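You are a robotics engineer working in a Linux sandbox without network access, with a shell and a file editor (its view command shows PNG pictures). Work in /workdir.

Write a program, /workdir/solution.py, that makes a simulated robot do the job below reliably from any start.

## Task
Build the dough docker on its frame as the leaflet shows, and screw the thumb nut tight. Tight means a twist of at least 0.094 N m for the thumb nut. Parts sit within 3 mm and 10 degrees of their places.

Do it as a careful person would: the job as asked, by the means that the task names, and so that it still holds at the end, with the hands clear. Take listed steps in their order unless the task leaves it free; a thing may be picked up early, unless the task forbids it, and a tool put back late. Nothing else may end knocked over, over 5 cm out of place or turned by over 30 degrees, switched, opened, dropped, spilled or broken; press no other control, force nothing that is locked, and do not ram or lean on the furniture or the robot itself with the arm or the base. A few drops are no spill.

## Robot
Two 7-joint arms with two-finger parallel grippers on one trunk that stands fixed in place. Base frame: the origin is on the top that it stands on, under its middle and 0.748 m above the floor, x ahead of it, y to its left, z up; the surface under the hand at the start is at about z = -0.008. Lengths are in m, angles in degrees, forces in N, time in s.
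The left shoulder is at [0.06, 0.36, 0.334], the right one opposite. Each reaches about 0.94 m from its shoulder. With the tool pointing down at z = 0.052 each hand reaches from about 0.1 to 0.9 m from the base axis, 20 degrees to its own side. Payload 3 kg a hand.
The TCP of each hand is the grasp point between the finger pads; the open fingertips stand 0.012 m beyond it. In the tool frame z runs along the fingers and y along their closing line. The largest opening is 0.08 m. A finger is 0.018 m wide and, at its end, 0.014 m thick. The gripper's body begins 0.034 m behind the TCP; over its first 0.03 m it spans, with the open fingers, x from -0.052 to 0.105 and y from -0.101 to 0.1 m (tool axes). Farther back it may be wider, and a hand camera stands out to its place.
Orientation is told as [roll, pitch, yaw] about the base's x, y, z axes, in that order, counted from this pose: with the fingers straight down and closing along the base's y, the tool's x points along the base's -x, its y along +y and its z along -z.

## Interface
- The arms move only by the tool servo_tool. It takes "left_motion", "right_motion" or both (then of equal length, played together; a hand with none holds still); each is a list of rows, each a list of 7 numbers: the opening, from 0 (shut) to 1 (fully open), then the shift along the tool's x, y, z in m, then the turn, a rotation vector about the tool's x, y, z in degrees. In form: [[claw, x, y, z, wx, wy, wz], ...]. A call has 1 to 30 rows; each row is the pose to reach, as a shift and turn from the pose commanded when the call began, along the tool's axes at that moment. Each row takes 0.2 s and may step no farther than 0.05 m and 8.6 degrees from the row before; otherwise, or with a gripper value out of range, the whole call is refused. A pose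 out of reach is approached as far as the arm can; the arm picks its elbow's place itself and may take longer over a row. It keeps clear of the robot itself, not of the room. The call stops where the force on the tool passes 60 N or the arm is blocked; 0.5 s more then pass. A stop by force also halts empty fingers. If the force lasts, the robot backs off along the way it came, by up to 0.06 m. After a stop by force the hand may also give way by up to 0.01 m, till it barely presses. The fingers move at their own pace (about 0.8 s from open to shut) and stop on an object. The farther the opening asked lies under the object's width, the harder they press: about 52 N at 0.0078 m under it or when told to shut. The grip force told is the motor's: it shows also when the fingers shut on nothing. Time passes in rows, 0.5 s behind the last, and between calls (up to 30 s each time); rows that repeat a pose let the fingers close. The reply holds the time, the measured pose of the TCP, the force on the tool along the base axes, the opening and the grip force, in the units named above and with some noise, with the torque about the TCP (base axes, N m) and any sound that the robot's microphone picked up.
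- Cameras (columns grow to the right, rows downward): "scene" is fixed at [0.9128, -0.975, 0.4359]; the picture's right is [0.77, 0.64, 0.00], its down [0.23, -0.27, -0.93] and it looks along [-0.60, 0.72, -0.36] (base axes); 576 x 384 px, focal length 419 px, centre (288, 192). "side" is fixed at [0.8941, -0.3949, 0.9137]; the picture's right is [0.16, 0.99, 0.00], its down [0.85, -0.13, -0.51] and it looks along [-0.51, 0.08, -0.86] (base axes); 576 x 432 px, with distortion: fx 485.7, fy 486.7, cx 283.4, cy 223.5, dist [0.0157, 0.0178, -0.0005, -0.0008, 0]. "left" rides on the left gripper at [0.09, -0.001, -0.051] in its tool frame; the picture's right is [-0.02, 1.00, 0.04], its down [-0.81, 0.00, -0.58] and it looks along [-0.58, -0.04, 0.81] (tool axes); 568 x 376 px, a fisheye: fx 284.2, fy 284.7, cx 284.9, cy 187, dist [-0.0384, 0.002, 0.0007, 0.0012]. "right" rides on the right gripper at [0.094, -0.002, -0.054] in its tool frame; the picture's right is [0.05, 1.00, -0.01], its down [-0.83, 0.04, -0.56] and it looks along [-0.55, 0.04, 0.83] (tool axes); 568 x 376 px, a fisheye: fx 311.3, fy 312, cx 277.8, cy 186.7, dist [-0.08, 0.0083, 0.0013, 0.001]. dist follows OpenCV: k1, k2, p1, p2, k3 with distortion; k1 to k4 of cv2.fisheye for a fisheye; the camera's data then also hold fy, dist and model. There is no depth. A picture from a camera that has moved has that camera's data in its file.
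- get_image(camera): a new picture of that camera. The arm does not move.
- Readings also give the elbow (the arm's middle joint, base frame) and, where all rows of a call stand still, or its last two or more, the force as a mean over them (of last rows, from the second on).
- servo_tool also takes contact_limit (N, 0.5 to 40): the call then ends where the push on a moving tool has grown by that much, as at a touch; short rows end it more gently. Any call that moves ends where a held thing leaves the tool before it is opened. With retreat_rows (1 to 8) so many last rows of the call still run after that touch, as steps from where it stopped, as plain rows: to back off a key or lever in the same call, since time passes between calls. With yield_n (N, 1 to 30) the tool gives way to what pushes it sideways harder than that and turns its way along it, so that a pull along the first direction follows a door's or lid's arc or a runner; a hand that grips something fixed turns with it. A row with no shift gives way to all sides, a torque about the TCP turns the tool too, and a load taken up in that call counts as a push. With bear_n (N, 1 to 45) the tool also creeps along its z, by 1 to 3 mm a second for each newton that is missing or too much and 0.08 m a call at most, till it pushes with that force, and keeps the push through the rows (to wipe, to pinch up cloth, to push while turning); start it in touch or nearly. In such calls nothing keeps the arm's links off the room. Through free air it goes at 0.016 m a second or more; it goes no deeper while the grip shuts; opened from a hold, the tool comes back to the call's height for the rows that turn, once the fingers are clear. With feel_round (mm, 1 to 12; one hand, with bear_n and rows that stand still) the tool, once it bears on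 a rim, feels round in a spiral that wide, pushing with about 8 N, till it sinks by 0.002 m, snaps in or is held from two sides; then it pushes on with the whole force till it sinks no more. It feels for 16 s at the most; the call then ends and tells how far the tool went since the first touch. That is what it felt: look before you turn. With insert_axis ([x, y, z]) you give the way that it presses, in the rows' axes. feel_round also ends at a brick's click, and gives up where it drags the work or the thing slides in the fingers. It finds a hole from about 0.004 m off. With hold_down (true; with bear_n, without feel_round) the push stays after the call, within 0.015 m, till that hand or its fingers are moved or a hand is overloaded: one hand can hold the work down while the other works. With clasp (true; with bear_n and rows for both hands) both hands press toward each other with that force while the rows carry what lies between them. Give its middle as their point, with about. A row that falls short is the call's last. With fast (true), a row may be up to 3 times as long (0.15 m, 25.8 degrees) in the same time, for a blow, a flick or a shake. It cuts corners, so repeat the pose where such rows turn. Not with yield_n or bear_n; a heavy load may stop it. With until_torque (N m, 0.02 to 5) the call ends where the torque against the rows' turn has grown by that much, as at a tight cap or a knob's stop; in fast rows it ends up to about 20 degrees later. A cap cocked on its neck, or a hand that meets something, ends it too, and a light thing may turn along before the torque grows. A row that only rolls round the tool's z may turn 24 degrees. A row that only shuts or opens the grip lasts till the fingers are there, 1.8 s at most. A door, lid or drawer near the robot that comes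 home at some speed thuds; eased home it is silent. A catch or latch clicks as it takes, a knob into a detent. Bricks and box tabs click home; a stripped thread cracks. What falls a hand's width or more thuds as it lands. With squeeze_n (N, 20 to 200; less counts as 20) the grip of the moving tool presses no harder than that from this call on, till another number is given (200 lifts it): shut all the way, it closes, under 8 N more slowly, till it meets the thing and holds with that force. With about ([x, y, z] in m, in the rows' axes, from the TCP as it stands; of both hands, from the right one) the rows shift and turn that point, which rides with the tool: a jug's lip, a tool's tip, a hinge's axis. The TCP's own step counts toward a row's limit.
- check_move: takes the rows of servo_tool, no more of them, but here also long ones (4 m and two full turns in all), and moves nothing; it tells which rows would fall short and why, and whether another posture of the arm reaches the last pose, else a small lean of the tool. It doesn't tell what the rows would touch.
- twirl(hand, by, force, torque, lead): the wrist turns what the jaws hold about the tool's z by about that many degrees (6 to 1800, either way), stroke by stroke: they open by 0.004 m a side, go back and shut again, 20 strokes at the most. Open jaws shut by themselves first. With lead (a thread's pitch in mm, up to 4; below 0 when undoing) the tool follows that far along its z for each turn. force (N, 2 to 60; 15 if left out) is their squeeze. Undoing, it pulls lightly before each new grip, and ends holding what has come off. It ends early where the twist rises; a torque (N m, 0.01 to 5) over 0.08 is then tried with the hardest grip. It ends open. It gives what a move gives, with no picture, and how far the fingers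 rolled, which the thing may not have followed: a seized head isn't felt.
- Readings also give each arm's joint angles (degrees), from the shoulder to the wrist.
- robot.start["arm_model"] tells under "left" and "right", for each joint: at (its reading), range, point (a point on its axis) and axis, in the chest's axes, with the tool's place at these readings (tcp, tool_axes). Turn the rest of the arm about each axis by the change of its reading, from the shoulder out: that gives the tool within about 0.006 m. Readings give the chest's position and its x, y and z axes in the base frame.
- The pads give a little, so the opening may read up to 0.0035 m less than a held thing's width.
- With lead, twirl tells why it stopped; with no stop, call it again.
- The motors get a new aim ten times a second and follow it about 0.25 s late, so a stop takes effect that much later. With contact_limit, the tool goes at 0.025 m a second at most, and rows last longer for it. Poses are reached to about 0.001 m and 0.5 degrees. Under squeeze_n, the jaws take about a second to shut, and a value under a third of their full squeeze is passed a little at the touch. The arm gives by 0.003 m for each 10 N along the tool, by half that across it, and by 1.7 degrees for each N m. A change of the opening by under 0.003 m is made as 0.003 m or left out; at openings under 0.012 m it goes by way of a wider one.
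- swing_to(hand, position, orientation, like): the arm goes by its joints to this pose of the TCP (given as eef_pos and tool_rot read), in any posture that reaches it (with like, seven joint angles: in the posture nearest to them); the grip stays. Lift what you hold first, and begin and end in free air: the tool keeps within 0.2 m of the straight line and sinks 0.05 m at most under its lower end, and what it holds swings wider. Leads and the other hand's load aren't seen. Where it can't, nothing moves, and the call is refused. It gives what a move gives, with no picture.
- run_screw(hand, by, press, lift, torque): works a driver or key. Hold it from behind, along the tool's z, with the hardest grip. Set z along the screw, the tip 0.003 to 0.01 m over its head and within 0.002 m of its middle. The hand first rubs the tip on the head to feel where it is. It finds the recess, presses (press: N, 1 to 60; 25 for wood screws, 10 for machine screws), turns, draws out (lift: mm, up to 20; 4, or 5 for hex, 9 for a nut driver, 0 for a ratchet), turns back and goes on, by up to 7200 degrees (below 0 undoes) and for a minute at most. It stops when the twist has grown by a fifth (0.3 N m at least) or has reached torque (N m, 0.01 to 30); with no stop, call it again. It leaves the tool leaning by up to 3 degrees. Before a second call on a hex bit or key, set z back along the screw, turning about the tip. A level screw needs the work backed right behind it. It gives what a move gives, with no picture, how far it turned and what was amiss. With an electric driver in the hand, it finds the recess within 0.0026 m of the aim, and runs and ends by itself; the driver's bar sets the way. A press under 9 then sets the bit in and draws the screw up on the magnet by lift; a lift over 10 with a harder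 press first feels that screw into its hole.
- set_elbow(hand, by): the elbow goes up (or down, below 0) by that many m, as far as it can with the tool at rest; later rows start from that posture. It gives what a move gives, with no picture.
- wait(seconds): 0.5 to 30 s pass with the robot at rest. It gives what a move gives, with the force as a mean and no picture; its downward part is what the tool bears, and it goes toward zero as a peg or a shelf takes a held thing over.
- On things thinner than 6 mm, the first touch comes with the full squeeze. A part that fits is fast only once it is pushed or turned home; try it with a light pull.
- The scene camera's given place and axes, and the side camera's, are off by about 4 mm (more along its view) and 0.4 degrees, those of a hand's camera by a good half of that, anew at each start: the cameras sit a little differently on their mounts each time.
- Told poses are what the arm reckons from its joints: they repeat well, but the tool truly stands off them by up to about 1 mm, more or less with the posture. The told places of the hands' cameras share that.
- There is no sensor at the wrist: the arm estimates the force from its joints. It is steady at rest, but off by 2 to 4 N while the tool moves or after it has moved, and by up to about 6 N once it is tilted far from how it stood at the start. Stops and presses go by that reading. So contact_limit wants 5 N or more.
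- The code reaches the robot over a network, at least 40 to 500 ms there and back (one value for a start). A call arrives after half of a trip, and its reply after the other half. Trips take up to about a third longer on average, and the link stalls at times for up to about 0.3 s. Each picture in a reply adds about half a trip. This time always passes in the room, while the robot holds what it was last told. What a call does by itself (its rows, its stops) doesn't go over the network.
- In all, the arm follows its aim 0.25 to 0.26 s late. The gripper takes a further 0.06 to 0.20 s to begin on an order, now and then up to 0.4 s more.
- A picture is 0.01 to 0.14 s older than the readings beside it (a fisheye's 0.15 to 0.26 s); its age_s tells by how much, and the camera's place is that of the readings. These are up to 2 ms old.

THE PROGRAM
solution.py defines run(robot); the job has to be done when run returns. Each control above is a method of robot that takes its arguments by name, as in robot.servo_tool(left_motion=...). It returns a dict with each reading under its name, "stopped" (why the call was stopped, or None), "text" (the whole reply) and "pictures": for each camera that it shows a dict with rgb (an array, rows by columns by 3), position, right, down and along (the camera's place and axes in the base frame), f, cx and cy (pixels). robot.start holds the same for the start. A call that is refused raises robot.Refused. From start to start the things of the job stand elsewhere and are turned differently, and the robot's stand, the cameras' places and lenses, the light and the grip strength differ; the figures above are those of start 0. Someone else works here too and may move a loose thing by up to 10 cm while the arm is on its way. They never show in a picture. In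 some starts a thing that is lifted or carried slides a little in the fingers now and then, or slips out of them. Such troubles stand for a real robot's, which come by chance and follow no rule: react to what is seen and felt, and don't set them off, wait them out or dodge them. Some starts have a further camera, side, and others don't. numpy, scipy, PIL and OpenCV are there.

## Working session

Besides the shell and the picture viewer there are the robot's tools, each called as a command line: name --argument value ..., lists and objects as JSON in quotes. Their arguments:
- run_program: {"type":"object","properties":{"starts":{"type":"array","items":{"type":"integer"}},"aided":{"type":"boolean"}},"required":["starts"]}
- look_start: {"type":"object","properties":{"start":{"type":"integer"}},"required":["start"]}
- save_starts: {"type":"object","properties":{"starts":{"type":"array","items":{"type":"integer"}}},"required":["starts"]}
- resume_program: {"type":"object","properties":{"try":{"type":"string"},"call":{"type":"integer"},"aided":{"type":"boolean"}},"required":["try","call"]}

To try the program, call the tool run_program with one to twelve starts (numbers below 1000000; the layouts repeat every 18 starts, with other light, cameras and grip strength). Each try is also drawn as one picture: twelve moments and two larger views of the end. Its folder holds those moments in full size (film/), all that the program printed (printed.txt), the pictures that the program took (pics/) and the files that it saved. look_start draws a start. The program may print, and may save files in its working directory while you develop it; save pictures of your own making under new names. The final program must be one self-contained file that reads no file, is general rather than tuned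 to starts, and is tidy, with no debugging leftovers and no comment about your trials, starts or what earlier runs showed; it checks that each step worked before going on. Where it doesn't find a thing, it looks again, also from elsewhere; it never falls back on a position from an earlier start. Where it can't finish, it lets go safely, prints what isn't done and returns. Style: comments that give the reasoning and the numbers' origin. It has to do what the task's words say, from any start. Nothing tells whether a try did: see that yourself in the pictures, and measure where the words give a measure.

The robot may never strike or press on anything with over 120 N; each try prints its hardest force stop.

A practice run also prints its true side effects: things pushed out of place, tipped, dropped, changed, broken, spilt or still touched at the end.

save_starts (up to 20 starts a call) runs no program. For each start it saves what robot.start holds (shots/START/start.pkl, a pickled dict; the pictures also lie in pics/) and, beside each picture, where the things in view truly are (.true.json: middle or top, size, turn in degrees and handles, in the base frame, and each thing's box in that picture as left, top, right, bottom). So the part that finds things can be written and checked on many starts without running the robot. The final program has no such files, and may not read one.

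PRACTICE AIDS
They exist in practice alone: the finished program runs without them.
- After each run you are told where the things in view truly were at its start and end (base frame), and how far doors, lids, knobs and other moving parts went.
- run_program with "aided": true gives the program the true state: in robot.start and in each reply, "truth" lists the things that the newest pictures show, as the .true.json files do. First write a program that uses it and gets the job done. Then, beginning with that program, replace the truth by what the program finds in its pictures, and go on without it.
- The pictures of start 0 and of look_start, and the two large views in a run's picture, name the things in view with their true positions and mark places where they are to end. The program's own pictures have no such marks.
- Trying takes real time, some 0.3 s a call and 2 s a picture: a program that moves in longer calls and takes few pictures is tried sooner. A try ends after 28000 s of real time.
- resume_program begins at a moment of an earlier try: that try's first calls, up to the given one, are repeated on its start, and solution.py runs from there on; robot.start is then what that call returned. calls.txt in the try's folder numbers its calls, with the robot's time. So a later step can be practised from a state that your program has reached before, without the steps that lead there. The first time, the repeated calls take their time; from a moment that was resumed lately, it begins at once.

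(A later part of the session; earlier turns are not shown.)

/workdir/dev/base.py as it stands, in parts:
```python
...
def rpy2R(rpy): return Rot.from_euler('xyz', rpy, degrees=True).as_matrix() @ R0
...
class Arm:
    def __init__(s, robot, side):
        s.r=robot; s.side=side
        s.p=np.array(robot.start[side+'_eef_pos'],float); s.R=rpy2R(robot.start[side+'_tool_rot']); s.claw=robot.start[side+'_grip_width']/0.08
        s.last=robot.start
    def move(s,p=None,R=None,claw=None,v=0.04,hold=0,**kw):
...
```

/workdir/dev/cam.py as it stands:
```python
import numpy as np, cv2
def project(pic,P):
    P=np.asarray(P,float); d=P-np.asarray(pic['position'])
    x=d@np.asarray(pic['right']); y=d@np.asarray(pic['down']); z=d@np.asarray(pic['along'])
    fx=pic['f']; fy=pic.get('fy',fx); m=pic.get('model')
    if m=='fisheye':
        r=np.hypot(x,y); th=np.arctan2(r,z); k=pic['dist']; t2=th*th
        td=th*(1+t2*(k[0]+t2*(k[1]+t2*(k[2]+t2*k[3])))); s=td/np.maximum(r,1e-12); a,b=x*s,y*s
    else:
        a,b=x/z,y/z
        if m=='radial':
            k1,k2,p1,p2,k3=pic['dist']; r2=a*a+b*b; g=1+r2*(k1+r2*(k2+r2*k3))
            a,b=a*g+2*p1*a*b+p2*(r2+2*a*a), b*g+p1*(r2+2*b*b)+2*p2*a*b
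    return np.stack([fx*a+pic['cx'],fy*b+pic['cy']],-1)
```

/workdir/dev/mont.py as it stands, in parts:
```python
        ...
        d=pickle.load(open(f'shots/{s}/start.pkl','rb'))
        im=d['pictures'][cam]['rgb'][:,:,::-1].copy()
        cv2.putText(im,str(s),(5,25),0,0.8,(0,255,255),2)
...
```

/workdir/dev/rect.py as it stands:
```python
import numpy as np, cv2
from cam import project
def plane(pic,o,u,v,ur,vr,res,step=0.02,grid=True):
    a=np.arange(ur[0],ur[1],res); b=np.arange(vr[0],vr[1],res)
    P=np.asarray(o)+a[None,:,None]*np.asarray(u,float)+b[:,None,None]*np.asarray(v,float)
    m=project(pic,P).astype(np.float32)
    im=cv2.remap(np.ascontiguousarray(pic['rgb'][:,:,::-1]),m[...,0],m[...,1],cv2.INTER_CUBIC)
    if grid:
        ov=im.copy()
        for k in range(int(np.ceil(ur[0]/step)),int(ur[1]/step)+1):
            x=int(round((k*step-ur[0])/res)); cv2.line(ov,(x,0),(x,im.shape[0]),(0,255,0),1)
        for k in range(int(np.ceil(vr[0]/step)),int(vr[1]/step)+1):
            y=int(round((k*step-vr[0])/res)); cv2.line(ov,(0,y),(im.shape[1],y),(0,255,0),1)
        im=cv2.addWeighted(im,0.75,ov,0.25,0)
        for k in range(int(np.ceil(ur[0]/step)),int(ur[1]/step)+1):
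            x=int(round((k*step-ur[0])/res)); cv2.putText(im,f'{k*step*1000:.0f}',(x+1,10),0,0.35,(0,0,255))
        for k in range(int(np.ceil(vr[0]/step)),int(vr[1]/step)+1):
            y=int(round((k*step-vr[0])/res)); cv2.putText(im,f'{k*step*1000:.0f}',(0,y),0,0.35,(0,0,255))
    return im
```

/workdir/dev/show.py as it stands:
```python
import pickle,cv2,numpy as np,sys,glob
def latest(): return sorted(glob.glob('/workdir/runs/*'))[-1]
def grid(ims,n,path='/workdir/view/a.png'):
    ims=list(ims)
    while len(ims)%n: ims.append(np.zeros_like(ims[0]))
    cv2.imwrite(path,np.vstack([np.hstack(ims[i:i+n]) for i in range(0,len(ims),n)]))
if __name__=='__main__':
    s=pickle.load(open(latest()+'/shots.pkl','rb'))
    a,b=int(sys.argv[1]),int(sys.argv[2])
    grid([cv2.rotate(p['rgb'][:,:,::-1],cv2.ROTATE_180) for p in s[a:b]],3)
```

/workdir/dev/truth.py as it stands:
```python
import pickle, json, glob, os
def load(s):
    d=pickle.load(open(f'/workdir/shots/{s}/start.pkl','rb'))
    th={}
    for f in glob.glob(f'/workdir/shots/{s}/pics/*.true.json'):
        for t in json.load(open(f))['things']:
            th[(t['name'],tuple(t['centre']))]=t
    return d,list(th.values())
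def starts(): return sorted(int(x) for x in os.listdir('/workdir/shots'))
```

resume_program --try "006_start10" --call 56 --aided true

```text
start 10: the program ran to its end; ended at 115 s after 32 calls; force stops 0; side effects: none; picture: runs/007_start10/film.png
truly, at the start (base frame, m): end bush middle [0.631, -0.223, -0.005], turned -17.0 degrees; spiked disc middle [0.161, 0.105, -0.004], turned -129.0 degrees; spacer middle [0.423, -0.067, -0.004], turned -44.0 degrees; spiked disc middle [0.096, 0.172, -0.004], turned 131.0 degrees; spacer middle [0.349, -0.36, -0.004], turned -136.0 degrees; spiked disc middle [0.144, -0.01, -0.004], turned 174.0 degrees; spacer middle [0.348, 0.022, -0.004], turned -32.0 degrees; spiked disc middle [0.47, -0.128, -0.004], turned -13.0 degrees; spacer middle [0.388, 0.072, -0.004], turned 176.0 degrees; spiked disc middle [0.46, -0.018, -0.004], turned 10.0 degrees; spacer middle [0.37, -0.274, -0.004], turned 176.0 degrees; spiked disc middle [0.302, -0.152, -0.004], turned 44.0 degrees; end bush middle [0.226, -0.09, -0.005], turned -70.0 degrees; thumb nut middle [0.453, -0.346, 0.001], turned -22.0 degrees; leaflet middle [0.632, 0.048, 0.115], turned -36.0 degrees; docker frame middle [0.347, -0.112, 0.08], turned -47.0 degrees
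truly, at the end (base frame, m): end bush middle [0.285, -0.046, 0.027], turned 5.0 degrees; spiked disc middle [0.161, 0.105, -0.004], turned -129.0 degrees; spacer middle [0.423, -0.067, -0.004], turned -44.0 degrees; spiked disc middle [0.096, 0.172, -0.004], turned 131.0 degrees; spacer middle [0.349, -0.36, -0.004], turned -136.0 degrees; spiked disc middle [0.144, -0.01, -0.004], turned 174.0 degrees; spacer middle [0.348, 0.022, -0.004], turned -32.0 degrees; spiked disc middle [0.47, -0.128, -0.004], turned -13.0 degrees; spacer middle [0.388, 0.072, -0.004], turned 176.0 degrees; spiked disc middle [0.285, -0.046, 0.035], turned -2.0 degrees; spacer middle [0.284, -0.046, 0.045], turned 175.0 degrees; spiked disc middle [0.302, -0.152, -0.004], turned 44.0 degrees; end bush middle [0.226, -0.09, -0.005], turned -70.0 degrees; thumb nut middle [0.453, -0.346, 0.001], turned -22.0 degrees; docker frame middle [0.347, -0.112, 0.08], turned -47.0 degrees; leaflet middle [0.632, 0.048, 0.115], turned -36.0 degrees
045, 0.035], 'size': [0.049, 0.049, 0.01], 'yaw': -3.0, 'tilt': 1, 'foot_top_z': [0.03, 0.041]}, {'name': 'docker frame', 'centre': [0.348, -0.112, 0.08], 'size': [0.2, 0.024, 0.158], 'yaw': -47.0, 'tilt': 1, 'foot_top_z': [0.001, 0.159]}]
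right -> [ 0.37  -0.274  0.2  ] [ 0.  0. 43.] got [0.3691, -0.2748, 0.1999] [0.3, -0.1, 42.8] F [-1.3, 0.6, -0.3] T [0.0, -0.06, 0.21] w 0.04 0.0 stop None t 96.8
right -> [ 0.37  -0.274  0.03 ] [ 0.  0. 43.] got [0.3695, -0.2737, 0.0295] [0.0, -0.1, 42.8] F [0.2, -0.4, 1.5] T [0.16, -0.05, 0.2] w 0.04 0.0 stop None t 99.4
right -> [ 0.37   -0.274   0.0045] [ 0.  0. 43.] got [0.3695, -0.2736, 0.0037] [0.0, -0.1, 42.7] F [0.8, 0.8, 1.2] T [0.1, 0.06, 0.23] w 0.04 0.0 stop None t 100.4
right -> [ 0.37   -0.274   0.0045] [ 0.  0. 43.] got [0.3695, -0.2736, 0.0037] [0.0, -0.1, 42.8] F [0.8, 0.7, 1.3] T [0.1, 0.05, 0.24] w 0.0177 29.7 stop None t 102.2
right -> [ 0.37  -0.274  0.2  ] [ 0.  0. 43.] got [0.369, -0.2741, 0.1996] [0.1, -0.1, 42.7] F [0.3, -1.0, -0.4] T [0.29, -0.04, 0.16] w 0.0177 30.0 stop None t 105.2
right -> [ 0.2852 -0.0454  0.2   ] [ 0.  0. 43.] got [0.2842, -0.0446, 0.1993] [0.1, -0.1, 42.8] F [0.5, 1.0, -0.4] T [-0.01, -0.22, 0.14] w 0.0177 29.9 stop None t 107.4
right -> [ 0.2852 -0.0454  0.176 ] [ 0.  0. 43.] got [0.2849, -0.045, 0.1756] [0.1, -0.1, 42.7] F [0.2, 0.9, -1.1] T [0.01, -0.1, 0.25] w 0.0177 29.9 stop None t 108.5
right -> [ 0.2852 -0.0454  0.135 ] [ 0.  0. 43.] got [0.2853, -0.045, 0.1344] [0.1, -0.1, 42.8] F [0.4, -0.4, 0.0] T [0.19, -0.01, 0.26] w 0.0177 30.3 stop None t 111.3
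right -> [ 0.2852 -0.0454  0.135 ] [ 0.  0. 43.] got [0.2852, -0.0451, 0.1344] [0.1, -0.1, 42.8] F [0.5, -0.4, -0.2] T [0.19, 0.0, 0.27] w 0.0347 0.0 stop None t 113.2
['t: 113.2', 'heard: thud']
right -> [ 0.2852 -0.0454  0.2   ] [ 0.  0. 43.] got [0.2848, -0.0455, 0.1998] [0.1, -0.1, 42.8] F [0.4, 0.1, -0.6] T [0.08, -0.19, 0.11] w 0.0347 0.0 stop None t 114.4
[{'name': 'end bush', 'centre': [0.285, -0.046, 0.027], 'size': [0.022, 0.021, 0.007], 'yaw': 5.0, 'tilt': 0, 'foot_top_z': [0.023, 0.03]}, {'name': 'spiked disc', 'centre': [0.285, -0.046, 0.035], 'size': [0.049, 0.049, 0.01], 'yaw': -2.0, 'tilt': 0, 'foot_top_z': [0.03, 0.041]}, {'name': 'spacer', 'centre': [0.284, -0.046, 0.045], 'size': [0.019, 0.018, 0.009], 'yaw': 175.0, 'tilt': 0, 'foot_top_z': [0.041, 0.05]}, {'name': 'docker frame', 'centre': [0.347, -0.112, 0.08], 'size': [0.2, 0.024, 0.158], 'yaw': -47.0, 'tilt': 0, 'foot_top_z': [0.001, 0.159]}]
```

```bash
cd /workdir; head -14 $(ls -d runs/* | tail -1)/printed.txt | cut -c1-330; cd dev; python3 - <<'E'
from show import *
s=pickle.load(open(latest()+'/shots.pkl','rb'))
grid([cv2.resize(cv2.rotate(p['rgb'][:,:,::-1],cv2.ROTATE_180)[(30 if i%3!=1 else 160):(200 if i%3!=1 else 330),170:400],None,fx=2,fy=2) for i,p in enumerate(s)],3)
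E
```

```text
right -> [ 0.2852 -0.0454  0.176 ] [ 0.  0. 43.] got [0.2855, -0.0453, 0.1756] [-0.3, 0.0, 42.7] F [0.2, -0.3, -0.1] T [-0.01, -0.06, 0.28] w 0.0198 30.0 stop None t 72.0
right -> [ 0.2852 -0.0454  0.135 ] [ 0.  0. 43.] got [0.2856, -0.0448, 0.1345] [-0.3, 0.0, 42.7] F [0.5, -0.2, -1.0] T [0.08, -0.05, 0.21] w 0.0198 30.1 stop None t 74.8
right -> [ 0.2852 -0.0454  0.135 ] [ 0.  0. 43.] got [0.2855, -0.0448, 0.1345] [-0.3, 0.0, 42.7] F [0.6, -0.1, -1.1] T [0.07, -0.03, 0.21] w 0.0347 0.0 stop None t 76.5
['t: 76.5', 'heard: thud']
right -> [ 0.2852 -0.0454  0.2   ] [ 0.  0. 43.] got [0.285, -0.045, 0.2001] [-0.3, -0.1, 42.7] F [0.2, -1.0, 0.4] T [0.21, 0.01, 0.19] w 0.0347 0.1 stop None t 77.7
[{'name': 'end bush', 'centre': [0.285, -0.046, 0.027], 'size': [0.022, 0.021, 0.007], 'yaw': 5.0, 'tilt': 1, 'foot_top_z': [0.023, 0.03]}, {'name': 'docker frame', 'centre': [0.348, -0.112, 0.08], 'size': [0.2, 0.024, 0.158], 'yaw': -47.0, 'tilt': 1, 'foot_top_z': [0.001, 0.159]}]
right -> [ 0.46  -0.018  0.2  ] [ 0.  0. 55.] got [0.4603, -0.0179, 0.2002] [0.0, 0.1, 55.0] F [-0.3, -0.3, 0.3] T [0.04, -0.19, 0.1] w 0.0697 0.0 stop None t 79.5
right -> [ 0.46  -0.018  0.03 ] [ 0.  0. 55.] got [0.46, -0.0174, 0.0293] [0.0, 0.0, 54.9] F [-1.1, -1.2, -0.7] T [0.21, -0.12, 0.24] w 0.0697 0.1 stop None t 81.2
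right -> [ 0.46   -0.018   0.0045] [ 0.  0. 55.] got [0.4598, -0.0181, 0.0046] [-0.1, -0.1, 54.9] F [0.2, -1.3, 0.0] T [0.2, -0.08, 0.23] w 0.0697 0.1 stop None t 82.2
right -> [ 0.46   -0.018   0.0045] [ 0.  0. 55.] got [0.4598, -0.0181, 0.0046] [-0.1, -0.1, 54.9] F [0.3, -1.3, 0.0] T [0.19, -0.09, 0.23] w 0.0472 29.6 stop None t 84.0
right -> [ 0.46  -0.018  0.2  ] [ 0.  0. 55.] got [0.4595, -0.0186, 0.2] [0.0, -0.1, 55.0] F [0.5, 0.2, 0.4] T [-0.02, -0.05, 0.16] w 0.0472 29.5 stop None t 86.1
right -> [ 0.2852 -0.0454  0.2   ] [ 0.  0. 43.] got [0.2851, -0.0451, 0.2001] [0.1, -0.1, 42.9] F [0.8, -0.2, -0.4] T [0.18, 0.08, 0.11] w 0.0471 29.5 stop None t 87.7
right -> [ 0.2852 -0.0454  0.176 ] [ 0.  0. 43.] got [0.285, -0.0452, 0.1757] [0.1, -0.1, 42.8] F [1.5, 0.2, 0.6] T [-0.06, 0.08, 0.18] w 0.0471 29.2 stop None t 88.7
right -> [ 0.2852 -0.0454  0.135 ] [ 0.  0. 43.] got [0.2851, -0.0453, 0.1351] [0.1, -0.1, 42.8] F [0.2, 0.3, 1.3] T [0.09, -0.03, 0.31] w 0.0471 29.8 stop None t 91.6
```

View /workdir/view/a.png

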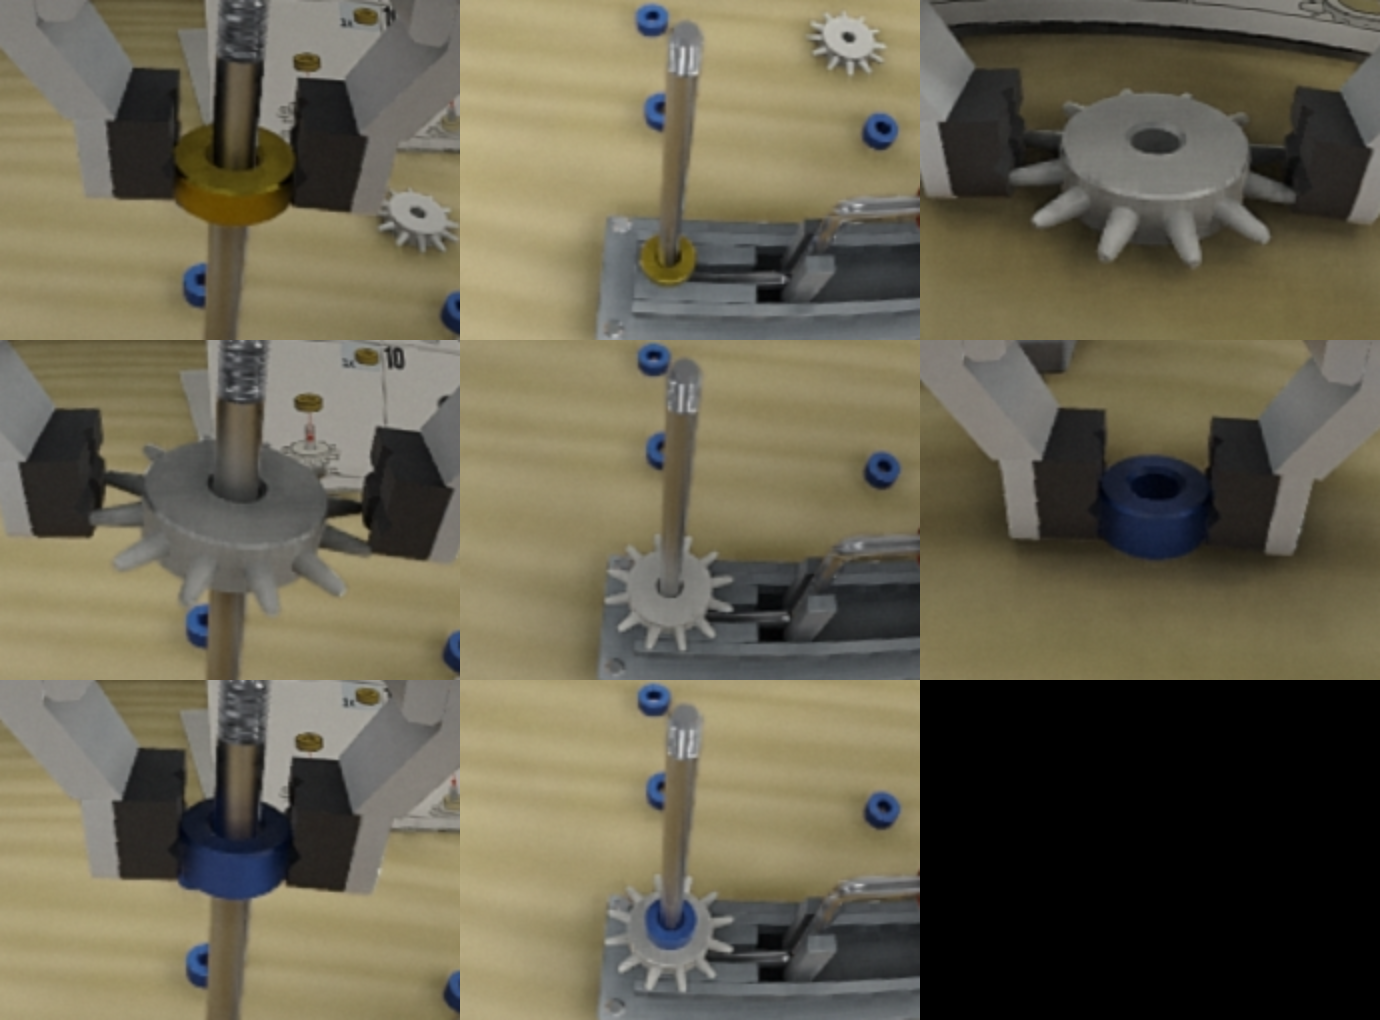

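```bash
cd /workdir
cd dev; python3 - <<'E'
from rect import *; from truth import *; from show import grid
ims=[]
for s in range(18):
    d,th=load(s)
    lf=[t for t in th if t['name']=='leaflet'][0]; z=lf['foot_top_z'][0]
    res=0.005
    xs=np.arange(1.1,-0.25,-res); ys=np.arange(0.85,-0.85,-res)
    P=np.stack(np.broadcast_arrays(xs[:,None],ys[None,:],z),-1)
    best=np.zeros(P.shape,np.uint8); bs=np.full(P.shape[:2],-1.0)
    for c,p in d['pictures'].items():
        m=project(p,P).astype(np.float32); m[((P-p['position'])@p['along'])<0.05]=-10
        im=cv2.remap(np.ascontiguousarray(p['rgb'][:,:,::-1]),m[...,0],m[...,1],cv2.INTER_LINEAR)
        f=im.astype(float); sat=np.where(f.sum(2)>30,(f[...,2]-f[...,0])/(f[...,2]+10),-1)
        k=sat>bs; best[k]=im[k]; bs[k]=sat[k]
    y=np.radians(lf['yaw']); u=np.array([np.cos(y),np.sin(y)]); n=np.array([-u[1],u[0]]); c=np.array(lf['centre'][:2])
    q=np.array([c+a*u*lf['size'][0]/2+b*n*lf['size'][1]/2 for a,b in((1,1),(1,-1),(-1,-1),(-1,1))])
    cv2.polylines(best,[np.stack([(0.85-q[:,1])/res,(1.1-q[:,0])/res],1).astype(np.int32)],True,(0,255,0))
    for h,sy in(('left',1),('right',-1)):
        e=d[h+'_eef_pos']; cv2.line(best,(int((0.85-e[1])/res),int((1.1-e[0])/res)),(int((0.85-sy*0.36)/res),int(1.04/res)),(255,0,0),2)
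    cv2.putText(best,str(s),(5,15),0,0.5,(0,255,255),1)
    ims.append(best)
    pp=np.array([t['centre'][:2] for t in th if t['name'] not in('leaflet','docker frame')])
    print(s,'front gap',round(-((pp-c)@n).max()-lf['size'][1]/2,3),end='; ')
grid(ims,5)
E
```

```text
0 front gap 0.109; 1 front gap 0.084; 2 front gap 0.048; 3 front gap 0.146; 4 front gap 0.064; 5 front gap 0.063; 6 front gap 0.086; 7 front gap 0.076; 8 front gap 0.095; 9 front gap 0.08; 10 front gap 0.034; 11 front gap 0.072; 12 front gap 0.082; 13 front gap 0.033; 14 front gap 0.064; 15 front gap 0.065; 16 front gap 0.023; 17 front gap 0.081; 
```

View /workdir/view/a.png

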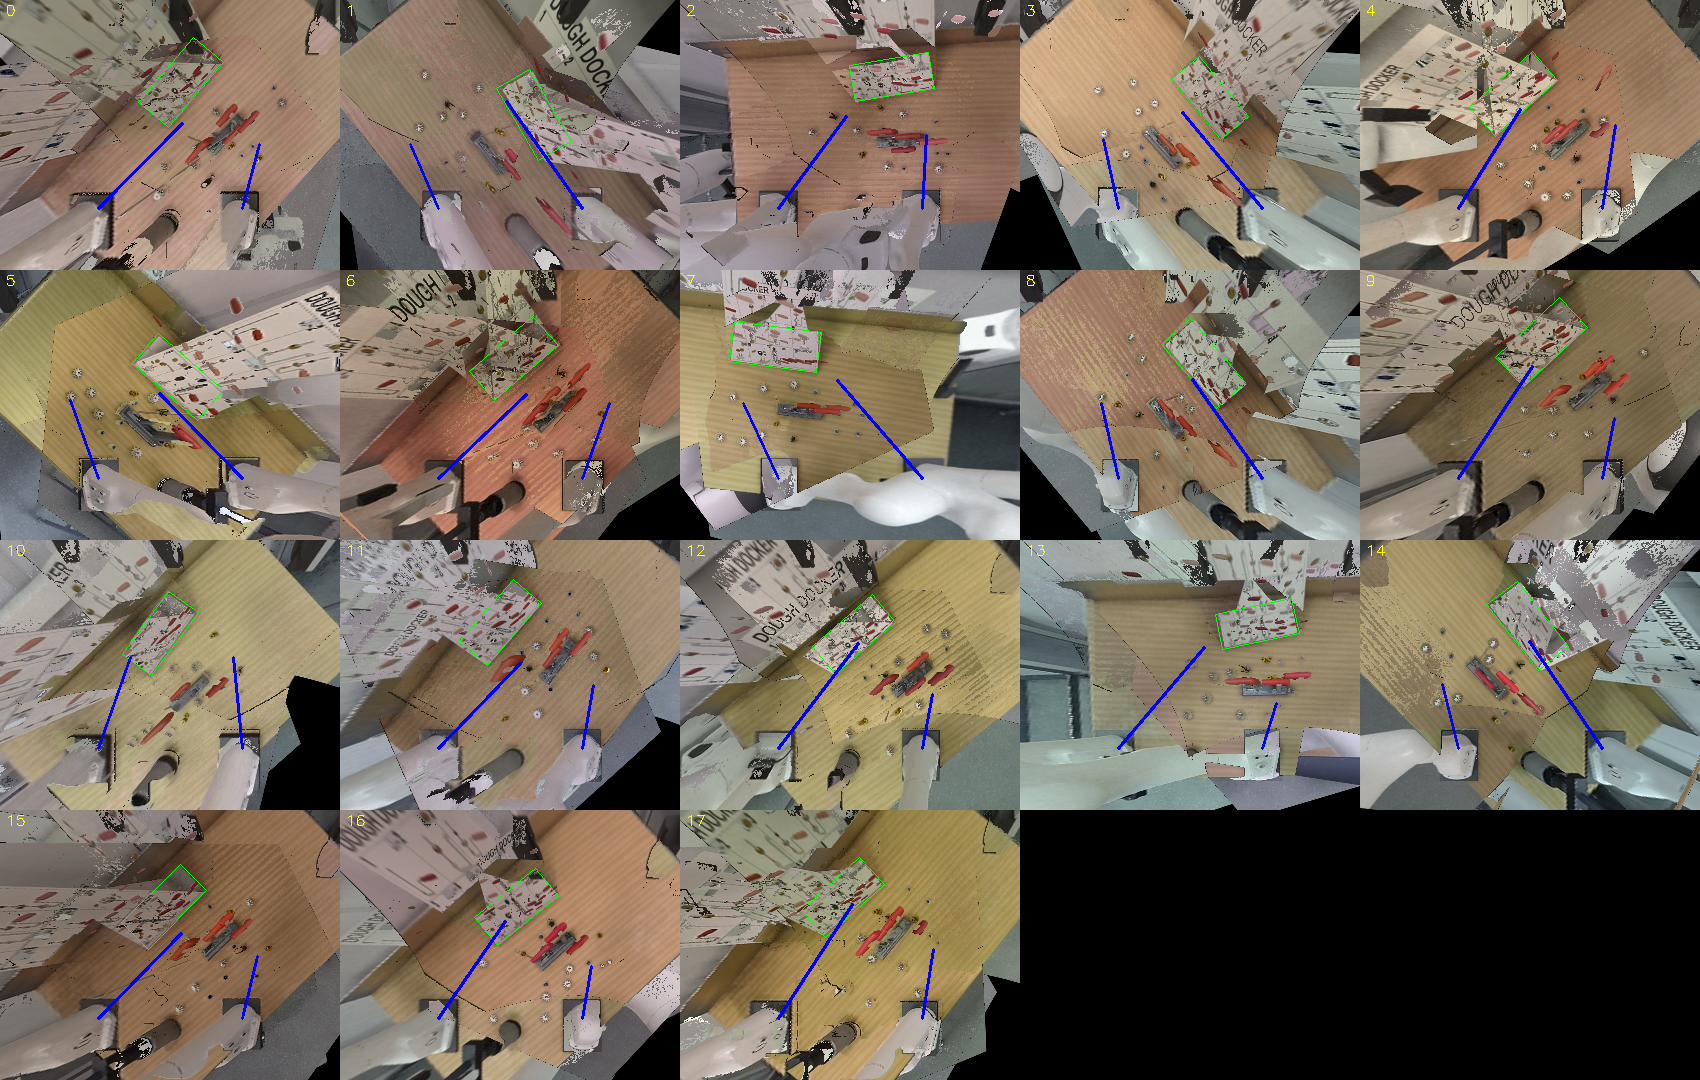

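```bash
cd /workdir; cat dev/base.py > solution.py; cat >> solution.py <<'E'
def run(robot):
    import io, contextlib
    for side,sg in (('left',-1),('right',1)):
        A=Arm(robot,side)
        base=np.array([0.06,-sg*0.36]); v=A.p[:2]-base; az=np.degrees(np.arctan2(v[1],v[0]))
        for rel in (-80,0,90,170):
            with contextlib.redirect_stdout(io.StringIO()):
                o=A.move(R=rpy2R([0,0,az+sg*rel]),hold=1)
            e=(o[side+'_tool_rot'][2]-(az+sg*rel)+180)%360-180
            if abs(e)>2 or o['stopped']:
                print(side,rel,'short',round(e),o['stopped']); A.R=rpy2R(o[side+'_tool_rot']); A.p=np.array(o[side+'_eef_pos'])
            robot.get_image(camera=side)
E
```

```text
(no output)
```

run_program --starts '[54,55,56,57,58,59,60,61,62]' --aided true

```text
start 54: the program ran to its end; ended at 24 s after 16 calls; force stops 0; side effects: none; picture: runs/008_start54/film.png
truly, at the start (base frame, m): end bush middle [0.317, -0.448, -0.004], turned 95.0 degrees; spiked disc middle [0.587, -0.561, -0.003], turned 28.0 degrees; spacer middle [0.435, -0.219, -0.003], turned 34.0 degrees; spiked disc middle [0.279, 0.019, -0.003], turned -107.0 degrees; spacer middle [0.056, -0.202, -0.003], turned -129.0 degrees; spiked disc middle [0.154, 0.028, -0.003], turned -106.0 degrees; spacer middle [0.375, -0.415, -0.003], turned 46.0 degrees; spiked disc middle [0.546, -0.235, -0.003], turned -8.0 degrees; spacer middle [0.329, -0.361, -0.003], turned -158.0 degrees; spiked disc middle [0.364, -0.137, -0.003], turned 54.0 degrees; spacer middle [0.665, -0.52, -0.003], turned -127.0 degrees; spiked disc middle [0.281, -0.126, -0.003], turned -72.0 degrees; end bush middle [0.379, -0.311, -0.004], turned -104.0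 degrees; thumb nut middle [0.217, -0.211, 0.002], turned -175.0 degrees; leaflet middle [0.687, -0.055, 0.125], turned -40.0 degrees; docker frame middle [0.438, -0.287, 0.083], turned -43.0 degrees
truly, at the end (base frame, m): end bush middle [0.317, -0.448, -0.004], turned 95.0 degrees; spiked disc middle [0.587, -0.561, -0.003], turned 28.0 degrees; spacer middle [0.435, -0.219, -0.003], turned 34.0 degrees; spiked disc middle [0.279, 0.019, -0.003], turned -107.0 degrees; spacer middle [0.056, -0.202, -0.003], turned -129.0 degrees; spiked disc middle [0.154, 0.028, -0.003], turned -106.0 degrees; spacer middle [0.375, -0.415, -0.003], turned 46.0 degrees; spiked disc middle [0.546, -0.235, -0.003], turned -8.0 degrees; spacer middle [0.329, -0.361, -0.003], turned -158.0 degrees; spiked disc middle [0.364, -0.137, -0.003], turned 54.0 degrees; spacer middle [0.665, -0.52, -0.003], turned -127.0 degrees; spiked disc middle [0.281, -0.126, -0.003], turned -72.0 degrees; end bush middle [0.379, -0.311, -0.004], turned -104.0 degrees; thumb nut middle [0.217, -0.211, 0.002], turned -175.0 degrees; leaflet middle [0.687, -0.055, 0.125], turned -40.0 degrees; docker frame middle [0.438, -0.287, 0.083], turned -43.0 degrees

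start 55: the program crashed; ended at 0 s after 1 calls; force stops 0; side effects: none; picture: runs/008_start55/film.png
truly, at the start (base frame, m): end bush middle [0.175, 0.117, 0.002], turned -106.0 degrees; spiked disc middle [0.725, 0.427, 0.003], turned -64.0 degrees; spacer middle [0.313, 0.014, 0.003], turned -180.0 degrees; spiked disc middle [0.519, 0.343, 0.003], turned 88.0 degrees; spacer middle [0.103, 0.168, 0.003], turned 31.0 degrees; spiked disc middle [0.53, 0.244, 0.003], turned -141.0 degrees; spacer middle [0.246, -0.014, 0.003], turned 170.0 degrees; spiked disc middle [0.661, 0.165, 0.003], turned 172.0 degrees; spacer middle [0.293, 0.332, 0.003], turned -70.0 degrees; spiked disc middle [0.466, 0.458, 0.003], turned -84.0 degrees; spacer middle [0.248, 0.248, 0.003], turned -169.0 degrees; spiked disc middle [0.316, 0.253, 0.003], turned -135.0 degrees; end bush middle [0.446, 0.07, 0.002], turned -150.0 degrees; thumb nut middle [0.579, 0.321, 0.008], turned -76.0 degrees; leaflet middle [0.525, -0.121, 0.13], turned -150.0 degrees; docker frame middle [0.337, 0.117, 0.091], turned -141.0 degrees
truly, at the end (base frame, m): end bush middle [0.175, 0.117, 0.002], turned -106.0 degrees; spiked disc middle [0.725, 0.427, 0.003], turned -64.0 degrees; spacer middle [0.313, 0.014, 0.003], turned -180.0 degrees; spiked disc middle [0.519, 0.343, 0.003], turned 88.0 degrees; spacer middle [0.103, 0.168, 0.003], turned 31.0 degrees; spiked disc middle [0.53, 0.244, 0.003], turned -141.0 degrees; spacer middle [0.246, -0.014, 0.003], turned 170.0 degrees; spiked disc middle [0.661, 0.165, 0.003], turned 172.0 degrees; spacer middle [0.293, 0.332, 0.003], turned -70.0 degrees; spiked disc middle [0.466, 0.458, 0.003], turned -84.0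 degrees; spacer middle [0.248, 0.248, 0.003], turned -169.0 degrees; spiked disc middle [0.316, 0.253, 0.003], turned -135.0 degrees; end bush middle [0.446, 0.07, 0.002], turned -150.0 degrees; thumb nut middle [0.579, 0.321, 0.008], turned -76.0 degrees; leaflet middle [0.525, -0.121, 0.13], turned -150.0 degrees; docker frame middle [0.337, 0.117, 0.091], turned -141.0 degrees
Traceback (most recent call last):
  File "solution.py", line 31, in run
    o=A.move(R=rpy2R([0,0,az+sg*rel]),hold=1)
  File "solution.py", line 18, in move
    o=s.r.servo_tool(**{s.side+'_motion':rows},**kw)
Refused: 1.00125 is not a number from 0 to 1

start 56: the program ran to its end; ended at 24 s after 16 calls; force stops 0; side effects: none; picture: runs/008_start56/film.png
truly, at the start (base frame, m): end bush middle [0.329, -0.065, 0.001], turned -99.0 degrees; spiked disc middle [0.273, -0.19, 0.002], turned -95.0 degrees; spacer middle [0.455, -0.154, 0.002], turned 7.0 degrees; spiked disc middle [0.441, 0.189, 0.002], turned -125.0 degrees; spacer middle [0.494, -0.43, 0.002], turned -27.0 degrees; spiked disc middle [0.118, -0.063, 0.002], turned -19.0 degrees; spacer middle [0.333, -0.488, 0.002], turned -8.0 degrees; spiked disc middle [0.451, -0.035, 0.002], turned -46.0 degrees; spacer middle [0.259, -0.269, 0.002], turned 104.0 degrees; spiked disc middle [0.533, -0.264, 0.002], turned -22.0 degrees; spacer middle [0.336, -0.436, 0.002], turned 48.0 degrees; spiked disc middle [0.265, -0.445, 0.002], turned 90.0 degrees; end bush middle [0.564, -0.155, 0.001], turned -12.0 degrees; thumb nut middle [0.517, 0.078, 0.007], turned 137.0 degrees; leaflet middle [0.715, -0.21, 0.124], turned -81.0 degrees; docker frame middle [0.399, -0.259, 0.088], turned -86.0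 degrees
truly, at the end (base frame, m): end bush middle [0.329, -0.065, 0.001], turned -99.0 degrees; spiked disc middle [0.273, -0.19, 0.002], turned -95.0 degrees; spacer middle [0.455, -0.154, 0.002], turned 7.0 degrees; spiked disc middle [0.441, 0.189, 0.002], turned -125.0 degrees; spacer middle [0.494, -0.43, 0.002], turned -27.0 degrees; spiked disc middle [0.118, -0.063, 0.002], turned -19.0 degrees; spacer middle [0.333, -0.488, 0.002], turned -8.0 degrees; spiked disc middle [0.451, -0.035, 0.002], turned -46.0 degrees; spacer middle [0.259, -0.269, 0.002], turned 104.0 degrees; spiked disc middle [0.533, -0.264, 0.002], turned -22.0 degrees; spacer middle [0.336, -0.436, 0.002], turned 48.0 degrees; spiked disc middle [0.265, -0.445, 0.002], turned 90.0 degrees; end bush middle [0.564, -0.155, 0.001], turned -12.0 degrees; thumb nut middle [0.517, 0.078, 0.007], turned 137.0 degrees; leaflet middle [0.715, -0.21, 0.124], turned -81.0 degrees; docker frame middle [0.399, -0.259, 0.088], turned -86.0 degrees

start 57: the program ran to its end; ended at 31 s after 16 calls; force stops 0; side effects: none; picture: runs/008_start57/film.png
truly, at the start (base frame, m): end bush middle [0.218, 0.135, -0.001], turned 149.0 degrees; spiked disc middle [0.645, 0.457, 0.0], turned -118.0 degrees; spacer middle [0.367, 0.244, 0.0], turned -59.0 degrees; spiked disc middle [0.683, 0.282, 0.0], turned 159.0 degrees; spacer middle [0.373, 0.058, 0.0], turned 126.0 degrees; spiked disc middle [0.54, 0.26, 0.0], turned -165.0 degrees; spacer middle [0.408, 0.103, 0.0], turned 130.0 degrees; spiked disc middle [0.58, 0.178, 0.0], turned -57.0 degrees; spacer middle [0.299, 0.224, 0.0], turned -132.0 degrees; spiked disc middle [0.333, 0.323, 0.0], turned -47.0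 degrees; spacer middle [0.109, 0.135, 0.0], turned -137.0 degrees; spiked disc middle [0.431, 0.426, 0.0], turned -50.0 degrees; end bush middle [0.275, 0.01, -0.001], turned 23.0 degrees; thumb nut middle [0.182, 0.186, 0.006], turned 114.0 degrees; leaflet middle [0.61, -0.101, 0.118], turned -141.0 degrees; docker frame middle [0.362, 0.139, 0.088], turned -138.0 degrees
truly, at the end (base frame, m): end bush middle [0.218, 0.135, -0.001], turned 149.0 degrees; spiked disc middle [0.645, 0.457, 0.0], turned -118.0 degrees; spacer middle [0.367, 0.244, 0.0], turned -59.0 degrees; spiked disc middle [0.683, 0.282, 0.0], turned 159.0 degrees; spacer middle [0.373, 0.058, 0.0], turned 126.0 degrees; spiked disc middle [0.54, 0.26, 0.0], turned -165.0 degrees; spacer middle [0.408, 0.103, 0.0], turned 130.0 degrees; spiked disc middle [0.58, 0.178, 0.0], turned -57.0 degrees; spacer middle [0.299, 0.224, 0.0], turned -132.0 degrees; spiked disc middle [0.333, 0.323, 0.0], turned -47.0 degrees; spacer middle [0.109, 0.135, 0.0], turned -137.0 degrees; spiked disc middle [0.431, 0.426, 0.0], turned -50.0 degrees; end bush middle [0.275, 0.01, -0.001], turned 23.0 degrees; thumb nut middle [0.182, 0.186, 0.006], turned 114.0 degrees; leaflet middle [0.61, -0.101, 0.118], turned -141.0 degrees; docker frame middle [0.362, 0.139, 0.088], turned -138.0 degrees

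start 58: the program crashed; ended at 0 s after 1 calls; force stops 0; side effects: none; picture: runs/008_start58/film.png
truly, at the start (base frame, m): end bush middle [0.451, -0.083, -0.002], turned 6.0 degrees; spiked disc middle [0.184, 0.006, -0.001], turned 31.0 degrees; spacer middle [0.547, -0.264, -0.001], turned 86.0 degrees; spiked disc middle [0.124, -0.188, -0.001], turned 106.0 degrees; spacer middle [0.713, -0.251, -0.001], turned 115.0 degrees; spiked disc middle [0.121, -0.08, -0.001], turned 76.0 degrees; spacer middle [0.262, -0.062, -0.001], turned 168.0 degrees; spiked disc middle [0.367, -0.025, -0.001], turned -29.0 degrees; spacer middle [0.194, -0.249, -0.001], turned -35.0 degrees; spiked disc middle [0.279, 0.144, -0.001], turned -33.0 degrees; spacer middle [0.568, -0.094, -0.001], turned 93.0 degrees; spiked disc middle [0.496, -0.363, -0.001], turned -66.0 degrees; end bush middle [0.489, -0.137, -0.002], turned -40.0 degrees; thumb nut middle [0.306, -0.232, 0.004], turned -21.0 degrees; leaflet middle [0.63, 0.081, 0.126], turned -48.0 degrees; docker frame middle [0.41, -0.194, 0.089], turned -49.0 degrees
truly, at the end (base frame, m): end bush middle [0.451, -0.083, -0.002], turned 6.0 degrees; spiked disc middle [0.184, 0.006, -0.001], turned 31.0 degrees; spacer middle [0.547, -0.264, -0.001], turned 86.0 degrees; spiked disc middle [0.124, -0.188, -0.001], turned 106.0 degrees; spacer middle [0.713, -0.251, -0.001], turned 115.0 degrees; spiked disc middle [0.121, -0.08, -0.001], turned 76.0 degrees; spacer middle [0.262, -0.062, -0.001], turned 168.0 degrees; spiked disc middle [0.367, -0.025, -0.001], turned -29.0 degrees; spacer middle [0.194, -0.249, -0.001], turned -35.0 degrees; spiked disc middle [0.279, 0.144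, -0.001], turned -33.0 degrees; spacer middle [0.568, -0.094, -0.001], turned 93.0 degrees; spiked disc middle [0.496, -0.363, -0.001], turned -66.0 degrees; end bush middle [0.489, -0.137, -0.002], turned -40.0 degrees; thumb nut middle [0.306, -0.232, 0.004], turned -21.0 degrees; leaflet middle [0.63, 0.081, 0.126], turned -48.0 degrees; docker frame middle [0.41, -0.194, 0.089], turned -49.0 degrees
Traceback (most recent call last):
  File "solution.py", line 31, in run
    o=A.move(R=rpy2R([0,0,az+sg*rel]),hold=1)
  File "solution.py", line 18, in move
    o=s.r.servo_tool(**{s.side+'_motion':rows},**kw)
Refused: 1.00125 is not a number from 0 to 1

start 59: the program ran to its end; ended at 28 s after 16 calls; force stops 0; side effects: none; picture: runs/008_start59/film.png
truly, at the start (base frame, m): end bush middle [0.223, 0.008, -0.004], turned 17.0 degrees; spiked disc middle [0.586, 0.461, -0.002], turned 179.0 degrees; spacer middle [0.337, 0.251, -0.003], turned 37.0 degrees; spiked disc middle [0.487, 0.392, -0.002], turned 94.0 degrees; spacer middle [0.307, 0.035, -0.003], turned 119.0 degrees; spiked disc middle [0.38, 0.358, -0.002], turned -55.0 degrees; spacer middle [0.436, 0.175, -0.003], turned 90.0 degrees; spiked disc middle [0.457, 0.08, -0.002], turned 161.0 degrees; spacer middle [0.217, 0.289, -0.003], turned 33.0 degrees; spiked disc middle [0.469, 0.491, -0.002], turned -88.0 degrees; spacer middle [0.288, 0.346, -0.003], turned -145.0 degrees; spiked disc middle [0.186, 0.169, -0.002], turned 21.0 degrees; end bush middle [0.485, 0.183, -0.004], turned 92.0 degrees; thumb nut middle [0.388, 0.046, 0.003], turned -55.0 degrees; leaflet middle [0.565, -0.042, 0.128], turned -131.0 degrees; docker frame middle [0.321, 0.148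, 0.091], turned -133.0 degrees
truly, at the end (base frame, m): end bush middle [0.223, 0.008, -0.004], turned 17.0 degrees; spiked disc middle [0.586, 0.461, -0.002], turned 179.0 degrees; spacer middle [0.337, 0.251, -0.003], turned 37.0 degrees; spiked disc middle [0.487, 0.392, -0.002], turned 94.0 degrees; spacer middle [0.307, 0.035, -0.003], turned 119.0 degrees; spiked disc middle [0.38, 0.358, -0.002], turned -55.0 degrees; spacer middle [0.436, 0.175, -0.003], turned 90.0 degrees; spiked disc middle [0.457, 0.08, -0.002], turned 161.0 degrees; spacer middle [0.217, 0.289, -0.003], turned 33.0 degrees; spiked disc middle [0.469, 0.491, -0.002], turned -88.0 degrees; spacer middle [0.288, 0.346, -0.003], turned -145.0 degrees; spiked disc middle [0.186, 0.169, -0.002], turned 21.0 degrees; end bush middle [0.485, 0.183, -0.004], turned 92.0 degrees; thumb nut middle [0.388, 0.046, 0.003], turned -55.0 degrees; leaflet middle [0.565, -0.042, 0.128], turned -131.0 degrees; docker frame middle [0.321, 0.148, 0.091], turned -133.0 degrees

start 60: the program ran to its end; ended at 24 s after 16 calls; force stops 0; side effects: none; picture: runs/008_start60/film.png
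truly, at the start (base frame, m): end bush middle [0.383, -0.454, -0.002], turned 99.0 degrees; spiked disc middle [0.174, 0.102, -0.001], turned 66.0 degrees; spacer middle [0.312, -0.329, -0.001], turned 130.0 degrees; spiked disc middle [0.315, -0.08, -0.001], turned -141.0 degrees; spacer middle [0.461, -0.086, -0.001], turned 135.0 degrees; spiked disc middle [0.143, -0.025, -0.001], turned -175.0 degrees; spacer middle [0.589, -0.328, -0.001], turned -135.0 degrees; spiked disc middle [0.255, -0.413, -0.001], turned -36.0 degrees; spacer middle [0.566, -0.192, -0.001], turned 76.0 degrees; spiked disc middle [0.24, -0.102, -0.001], turned 174.0 degrees; spacer middle [0.521, -0.167, -0.001], turned -31.0 degrees; spiked disc middle [0.189, -0.225, -0.001], turned -77.0 degrees; end bush middle [0.44, -0.198, -0.002], turned 1.0 degrees; thumb nut middle [0.585, -0.246, 0.005], turned -158.0 degrees; docker frame middle [0.399, -0.226, 0.09], turned -45.0 degrees; leaflet middle [0.658, -0.019, 0.127], turned -49.0 degrees
truly, at the end (base frame, m): end bush middle [0.383, -0.454, -0.002], turned 99.0 degrees; spiked disc middle [0.174, 0.102, -0.001], turned 66.0 degrees; spacer middle [0.312, -0.329, -0.001], turned 130.0 degrees; spiked disc middle [0.315, -0.08, -0.001], turned -141.0 degrees; spacer middle [0.461, -0.086, -0.001], turned 135.0 degrees; spiked disc middle [0.143, -0.025, -0.001], turned -175.0 degrees; spacer middle [0.589, -0.328, -0.001], turned -135.0 degrees; spiked disc middle [0.255, -0.413, -0.001], turned -36.0 degrees; spacer middle [0.566, -0.192, -0.001], turned 76.0 degrees; spiked disc middle [0.24, -0.102, -0.001], turned 174.0 degrees; spacer middle [0.521, -0.167, -0.001], turned -31.0 degrees; spiked disc middle [0.189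, -0.225, -0.001], turned -77.0 degrees; end bush middle [0.44, -0.198, -0.002], turned 1.0 degrees; thumb nut middle [0.585, -0.246, 0.005], turned -158.0 degrees; docker frame middle [0.399, -0.226, 0.09], turned -45.0 degrees; leaflet middle [0.658, -0.019, 0.127], turned -49.0 degrees

start 61: the program ran to its end; ended at 27 s after 16 calls; force stops 0; side effects: none; picture: runs/008_start61/film.png
truly, at the start (base frame, m): end bush middle [0.431, -0.022, -0.005], turned -165.0 degrees; spiked disc middle [0.239, 0.538, -0.004], turned -101.0 degrees; spacer middle [0.28, -0.037, -0.004], turned -90.0 degrees; spiked disc middle [0.261, 0.649, -0.004], turned 152.0 degrees; spacer middle [0.373, -0.056, -0.004], turned -168.0 degrees; spiked disc middle [0.271, 0.444, -0.004], turned 152.0 degrees; spacer middle [0.376, 0.059, -0.004], turned 31.0 degrees; spiked disc middle [0.505, 0.434, -0.004], turned -81.0 degrees; spacer middle [0.487, 0.176, -0.004], turned 30.0 degrees; spiked disc middle [0.526, 0.285, -0.004], turned -161.0 degrees; spacer middle [0.291, 0.07, -0.004], turned 159.0 degrees; spiked disc middle [0.462, 0.588, -0.004], turned -171.0 degrees; end bush middle [0.332, 0.371, -0.005], turned 37.0 degrees; thumb nut middle [0.252, 0.289, 0.001], turned 9.0 degrees; docker frame middle [0.392, 0.247, 0.08], turned -96.0 degrees
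truly, at the end (base frame, m): end bush middle [0.431, -0.022, -0.005], turned -165.0 degrees; spiked disc middle [0.239, 0.538, -0.004], turned -101.0 degrees; spacer middle [0.28, -0.037, -0.004], turned -90.0 degrees; spiked disc middle [0.261, 0.649, -0.004], turned 152.0 degrees; spacer middle [0.373, -0.056, -0.004], turned -168.0 degrees; spiked disc middle [0.271, 0.444, -0.004], turned 152.0 degrees; spacer middle [0.376, 0.059, -0.004], turned 31.0 degrees; spiked disc middle [0.505, 0.434, -0.004], turned -81.0 degrees; spacer middle [0.487, 0.176, -0.004], turned 30.0 degrees; spiked disc middle [0.526, 0.285, -0.004], turned -161.0 degrees; spacer middle [0.291, 0.07, -0.004], turned 159.0 degrees; spiked disc middle [0.462, 0.588, -0.004], turned -171.0 degrees; end bush middle [0.332, 0.371, -0.005], turned 37.0 degrees; thumb nut middle [0.252, 0.289, 0.001], turned 9.0 degrees; docker frame middle [0.392, 0.247, 0.08], turned -96.0 degrees

start 62: the program ran to its end; ended at 28 s after 16 calls; force stops 0; side effects: none; picture: runs/008_start62/film.png
truly, at the start (base frame, m): end bush middle [0.432, 0.37, 0.001], turned -96.0 degrees; spiked disc middle [0.765, 0.302, 0.003], turned 68.0 degrees; spacer middle [0.209, 0.026, 0.002], turned 125.0 degrees; spiked disc middle [0.657, 0.245, 0.003], turned -48.0 degrees; spacer middle [0.577, 0.323, 0.002], turned 161.0 degrees; spiked disc middle [0.467, 0.054, 0.003], turned 168.0 degrees; spacer middle [0.314, 0.017, 0.002], turned -97.0 degrees; spiked disc middle [0.184, 0.178, 0.003], turned 65.0 degrees; spacer middle [0.018, 0.144, 0.002], turned 124.0 degrees; spiked disc middle [0.409, 0.004, 0.003], turned 139.0 degrees; spacer middle [0.332, -0.035, 0.002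], turned 68.0 degrees; spiked disc middle [0.466, 0.45, 0.003], turned 38.0 degrees; end bush middle [0.263, 0.038, 0.001], turned -10.0 degrees; thumb nut middle [0.378, 0.263, 0.008], turned -163.0 degrees; leaflet middle [0.632, -0.068, 0.131], turned -139.0 degrees; docker frame middle [0.363, 0.125, 0.086], turned -141.0 degrees
truly, at the end (base frame, m): end bush middle [0.432, 0.37, 0.001], turned -96.0 degrees; spiked disc middle [0.765, 0.302, 0.003], turned 68.0 degrees; spacer middle [0.209, 0.026, 0.002], turned 125.0 degrees; spiked disc middle [0.657, 0.245, 0.003], turned -48.0 degrees; spacer middle [0.577, 0.323, 0.002], turned 161.0 degrees; spiked disc middle [0.467, 0.054, 0.003], turned 168.0 degrees; spacer middle [0.314, 0.017, 0.002], turned -97.0 degrees; spiked disc middle [0.184, 0.178, 0.003], turned 65.0 degrees; spacer middle [0.018, 0.144, 0.002], turned 124.0 degrees; spiked disc middle [0.409, 0.004, 0.003], turned 139.0 degrees; spacer middle [0.332, -0.035, 0.002], turned 68.0 degrees; spiked disc middle [0.466, 0.45, 0.003], turned 38.0 degrees; end bush middle [0.263, 0.038, 0.001], turned -10.0 degrees; thumb nut middle [0.378, 0.263, 0.008], turned -163.0 degrees; leaflet middle [0.632, -0.068, 0.131], turned -139.0 degrees; docker frame middle [0.363, 0.125, 0.086], turned -141.0 degrees
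```

```bash
cd /workdir
cd dev; cat >> truth.py <<'E'
import numpy as np, cv2
def runpics(run):
    out=[]
    for f in sorted(glob.glob(f'/workdir/runs/{run}/pics/*.png'),key=lambda f:(int(os.path.basename(f).split('_')[0]),f)):
        p=json.load(open(f[:-4]+'.json'))
        for k in('position','right','down','along','dist'):
            if k in p: p[k]=np.array(p[k])
        p['rgb']=np.ascontiguousarray(cv2.imread(f)[:,:,::-1]); p['name']=os.path.basename(f)[:-4]; out.append(p)
    return out
E
python3 - <<'E'
from rect import *; from truth import *; from show import grid; from base import rpy2R
import pickle
s=pickle.load(open('../runs/006_start10/shots.pkl','rb'))
ims=[]
for i in (5,9):
    p=dict(s[i]); R=rpy2R(p['rot']); print(R.T@(p['position']-p['tcp']))
    p['position']=p['position']+R@[0,0.0044,0]
    ims.append(plane(p,np.array(p['tcp'])+R@[0.009,0,0],R[:,1],R[:,2],(-0.07,0.07),(-0.03,0.02),0.0001,step=0.005))
grid(ims,1)
v=[]
for k in starts():
    d,_=load(k)
    for h in('left','right'):
        R=rpy2R(d[h+'_tool_rot']); p=d['pictures'][h]; v.append(np.r_[R.T@(p['position']-d[h+'_eef_pos']),R.T@p['along']])
v=np.array(v); print(v.mean(0).round(4),v.min(0).round(4),v.max(0).round(4))
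E
```

```text
[ 0.08452608 -0.00202889 -0.05384761]
[ 0.08457433 -0.00211774 -0.05365247]
[ 8.840e-02  2.000e-04 -5.120e-02 -5.618e-01  5.500e-03  8.249e-01] [ 0.0808 -0.0061 -0.0545 -0.6324 -0.07    0.7738] [ 0.0954  0.006  -0.0473 -0.4879  0.069   0.8726]
```

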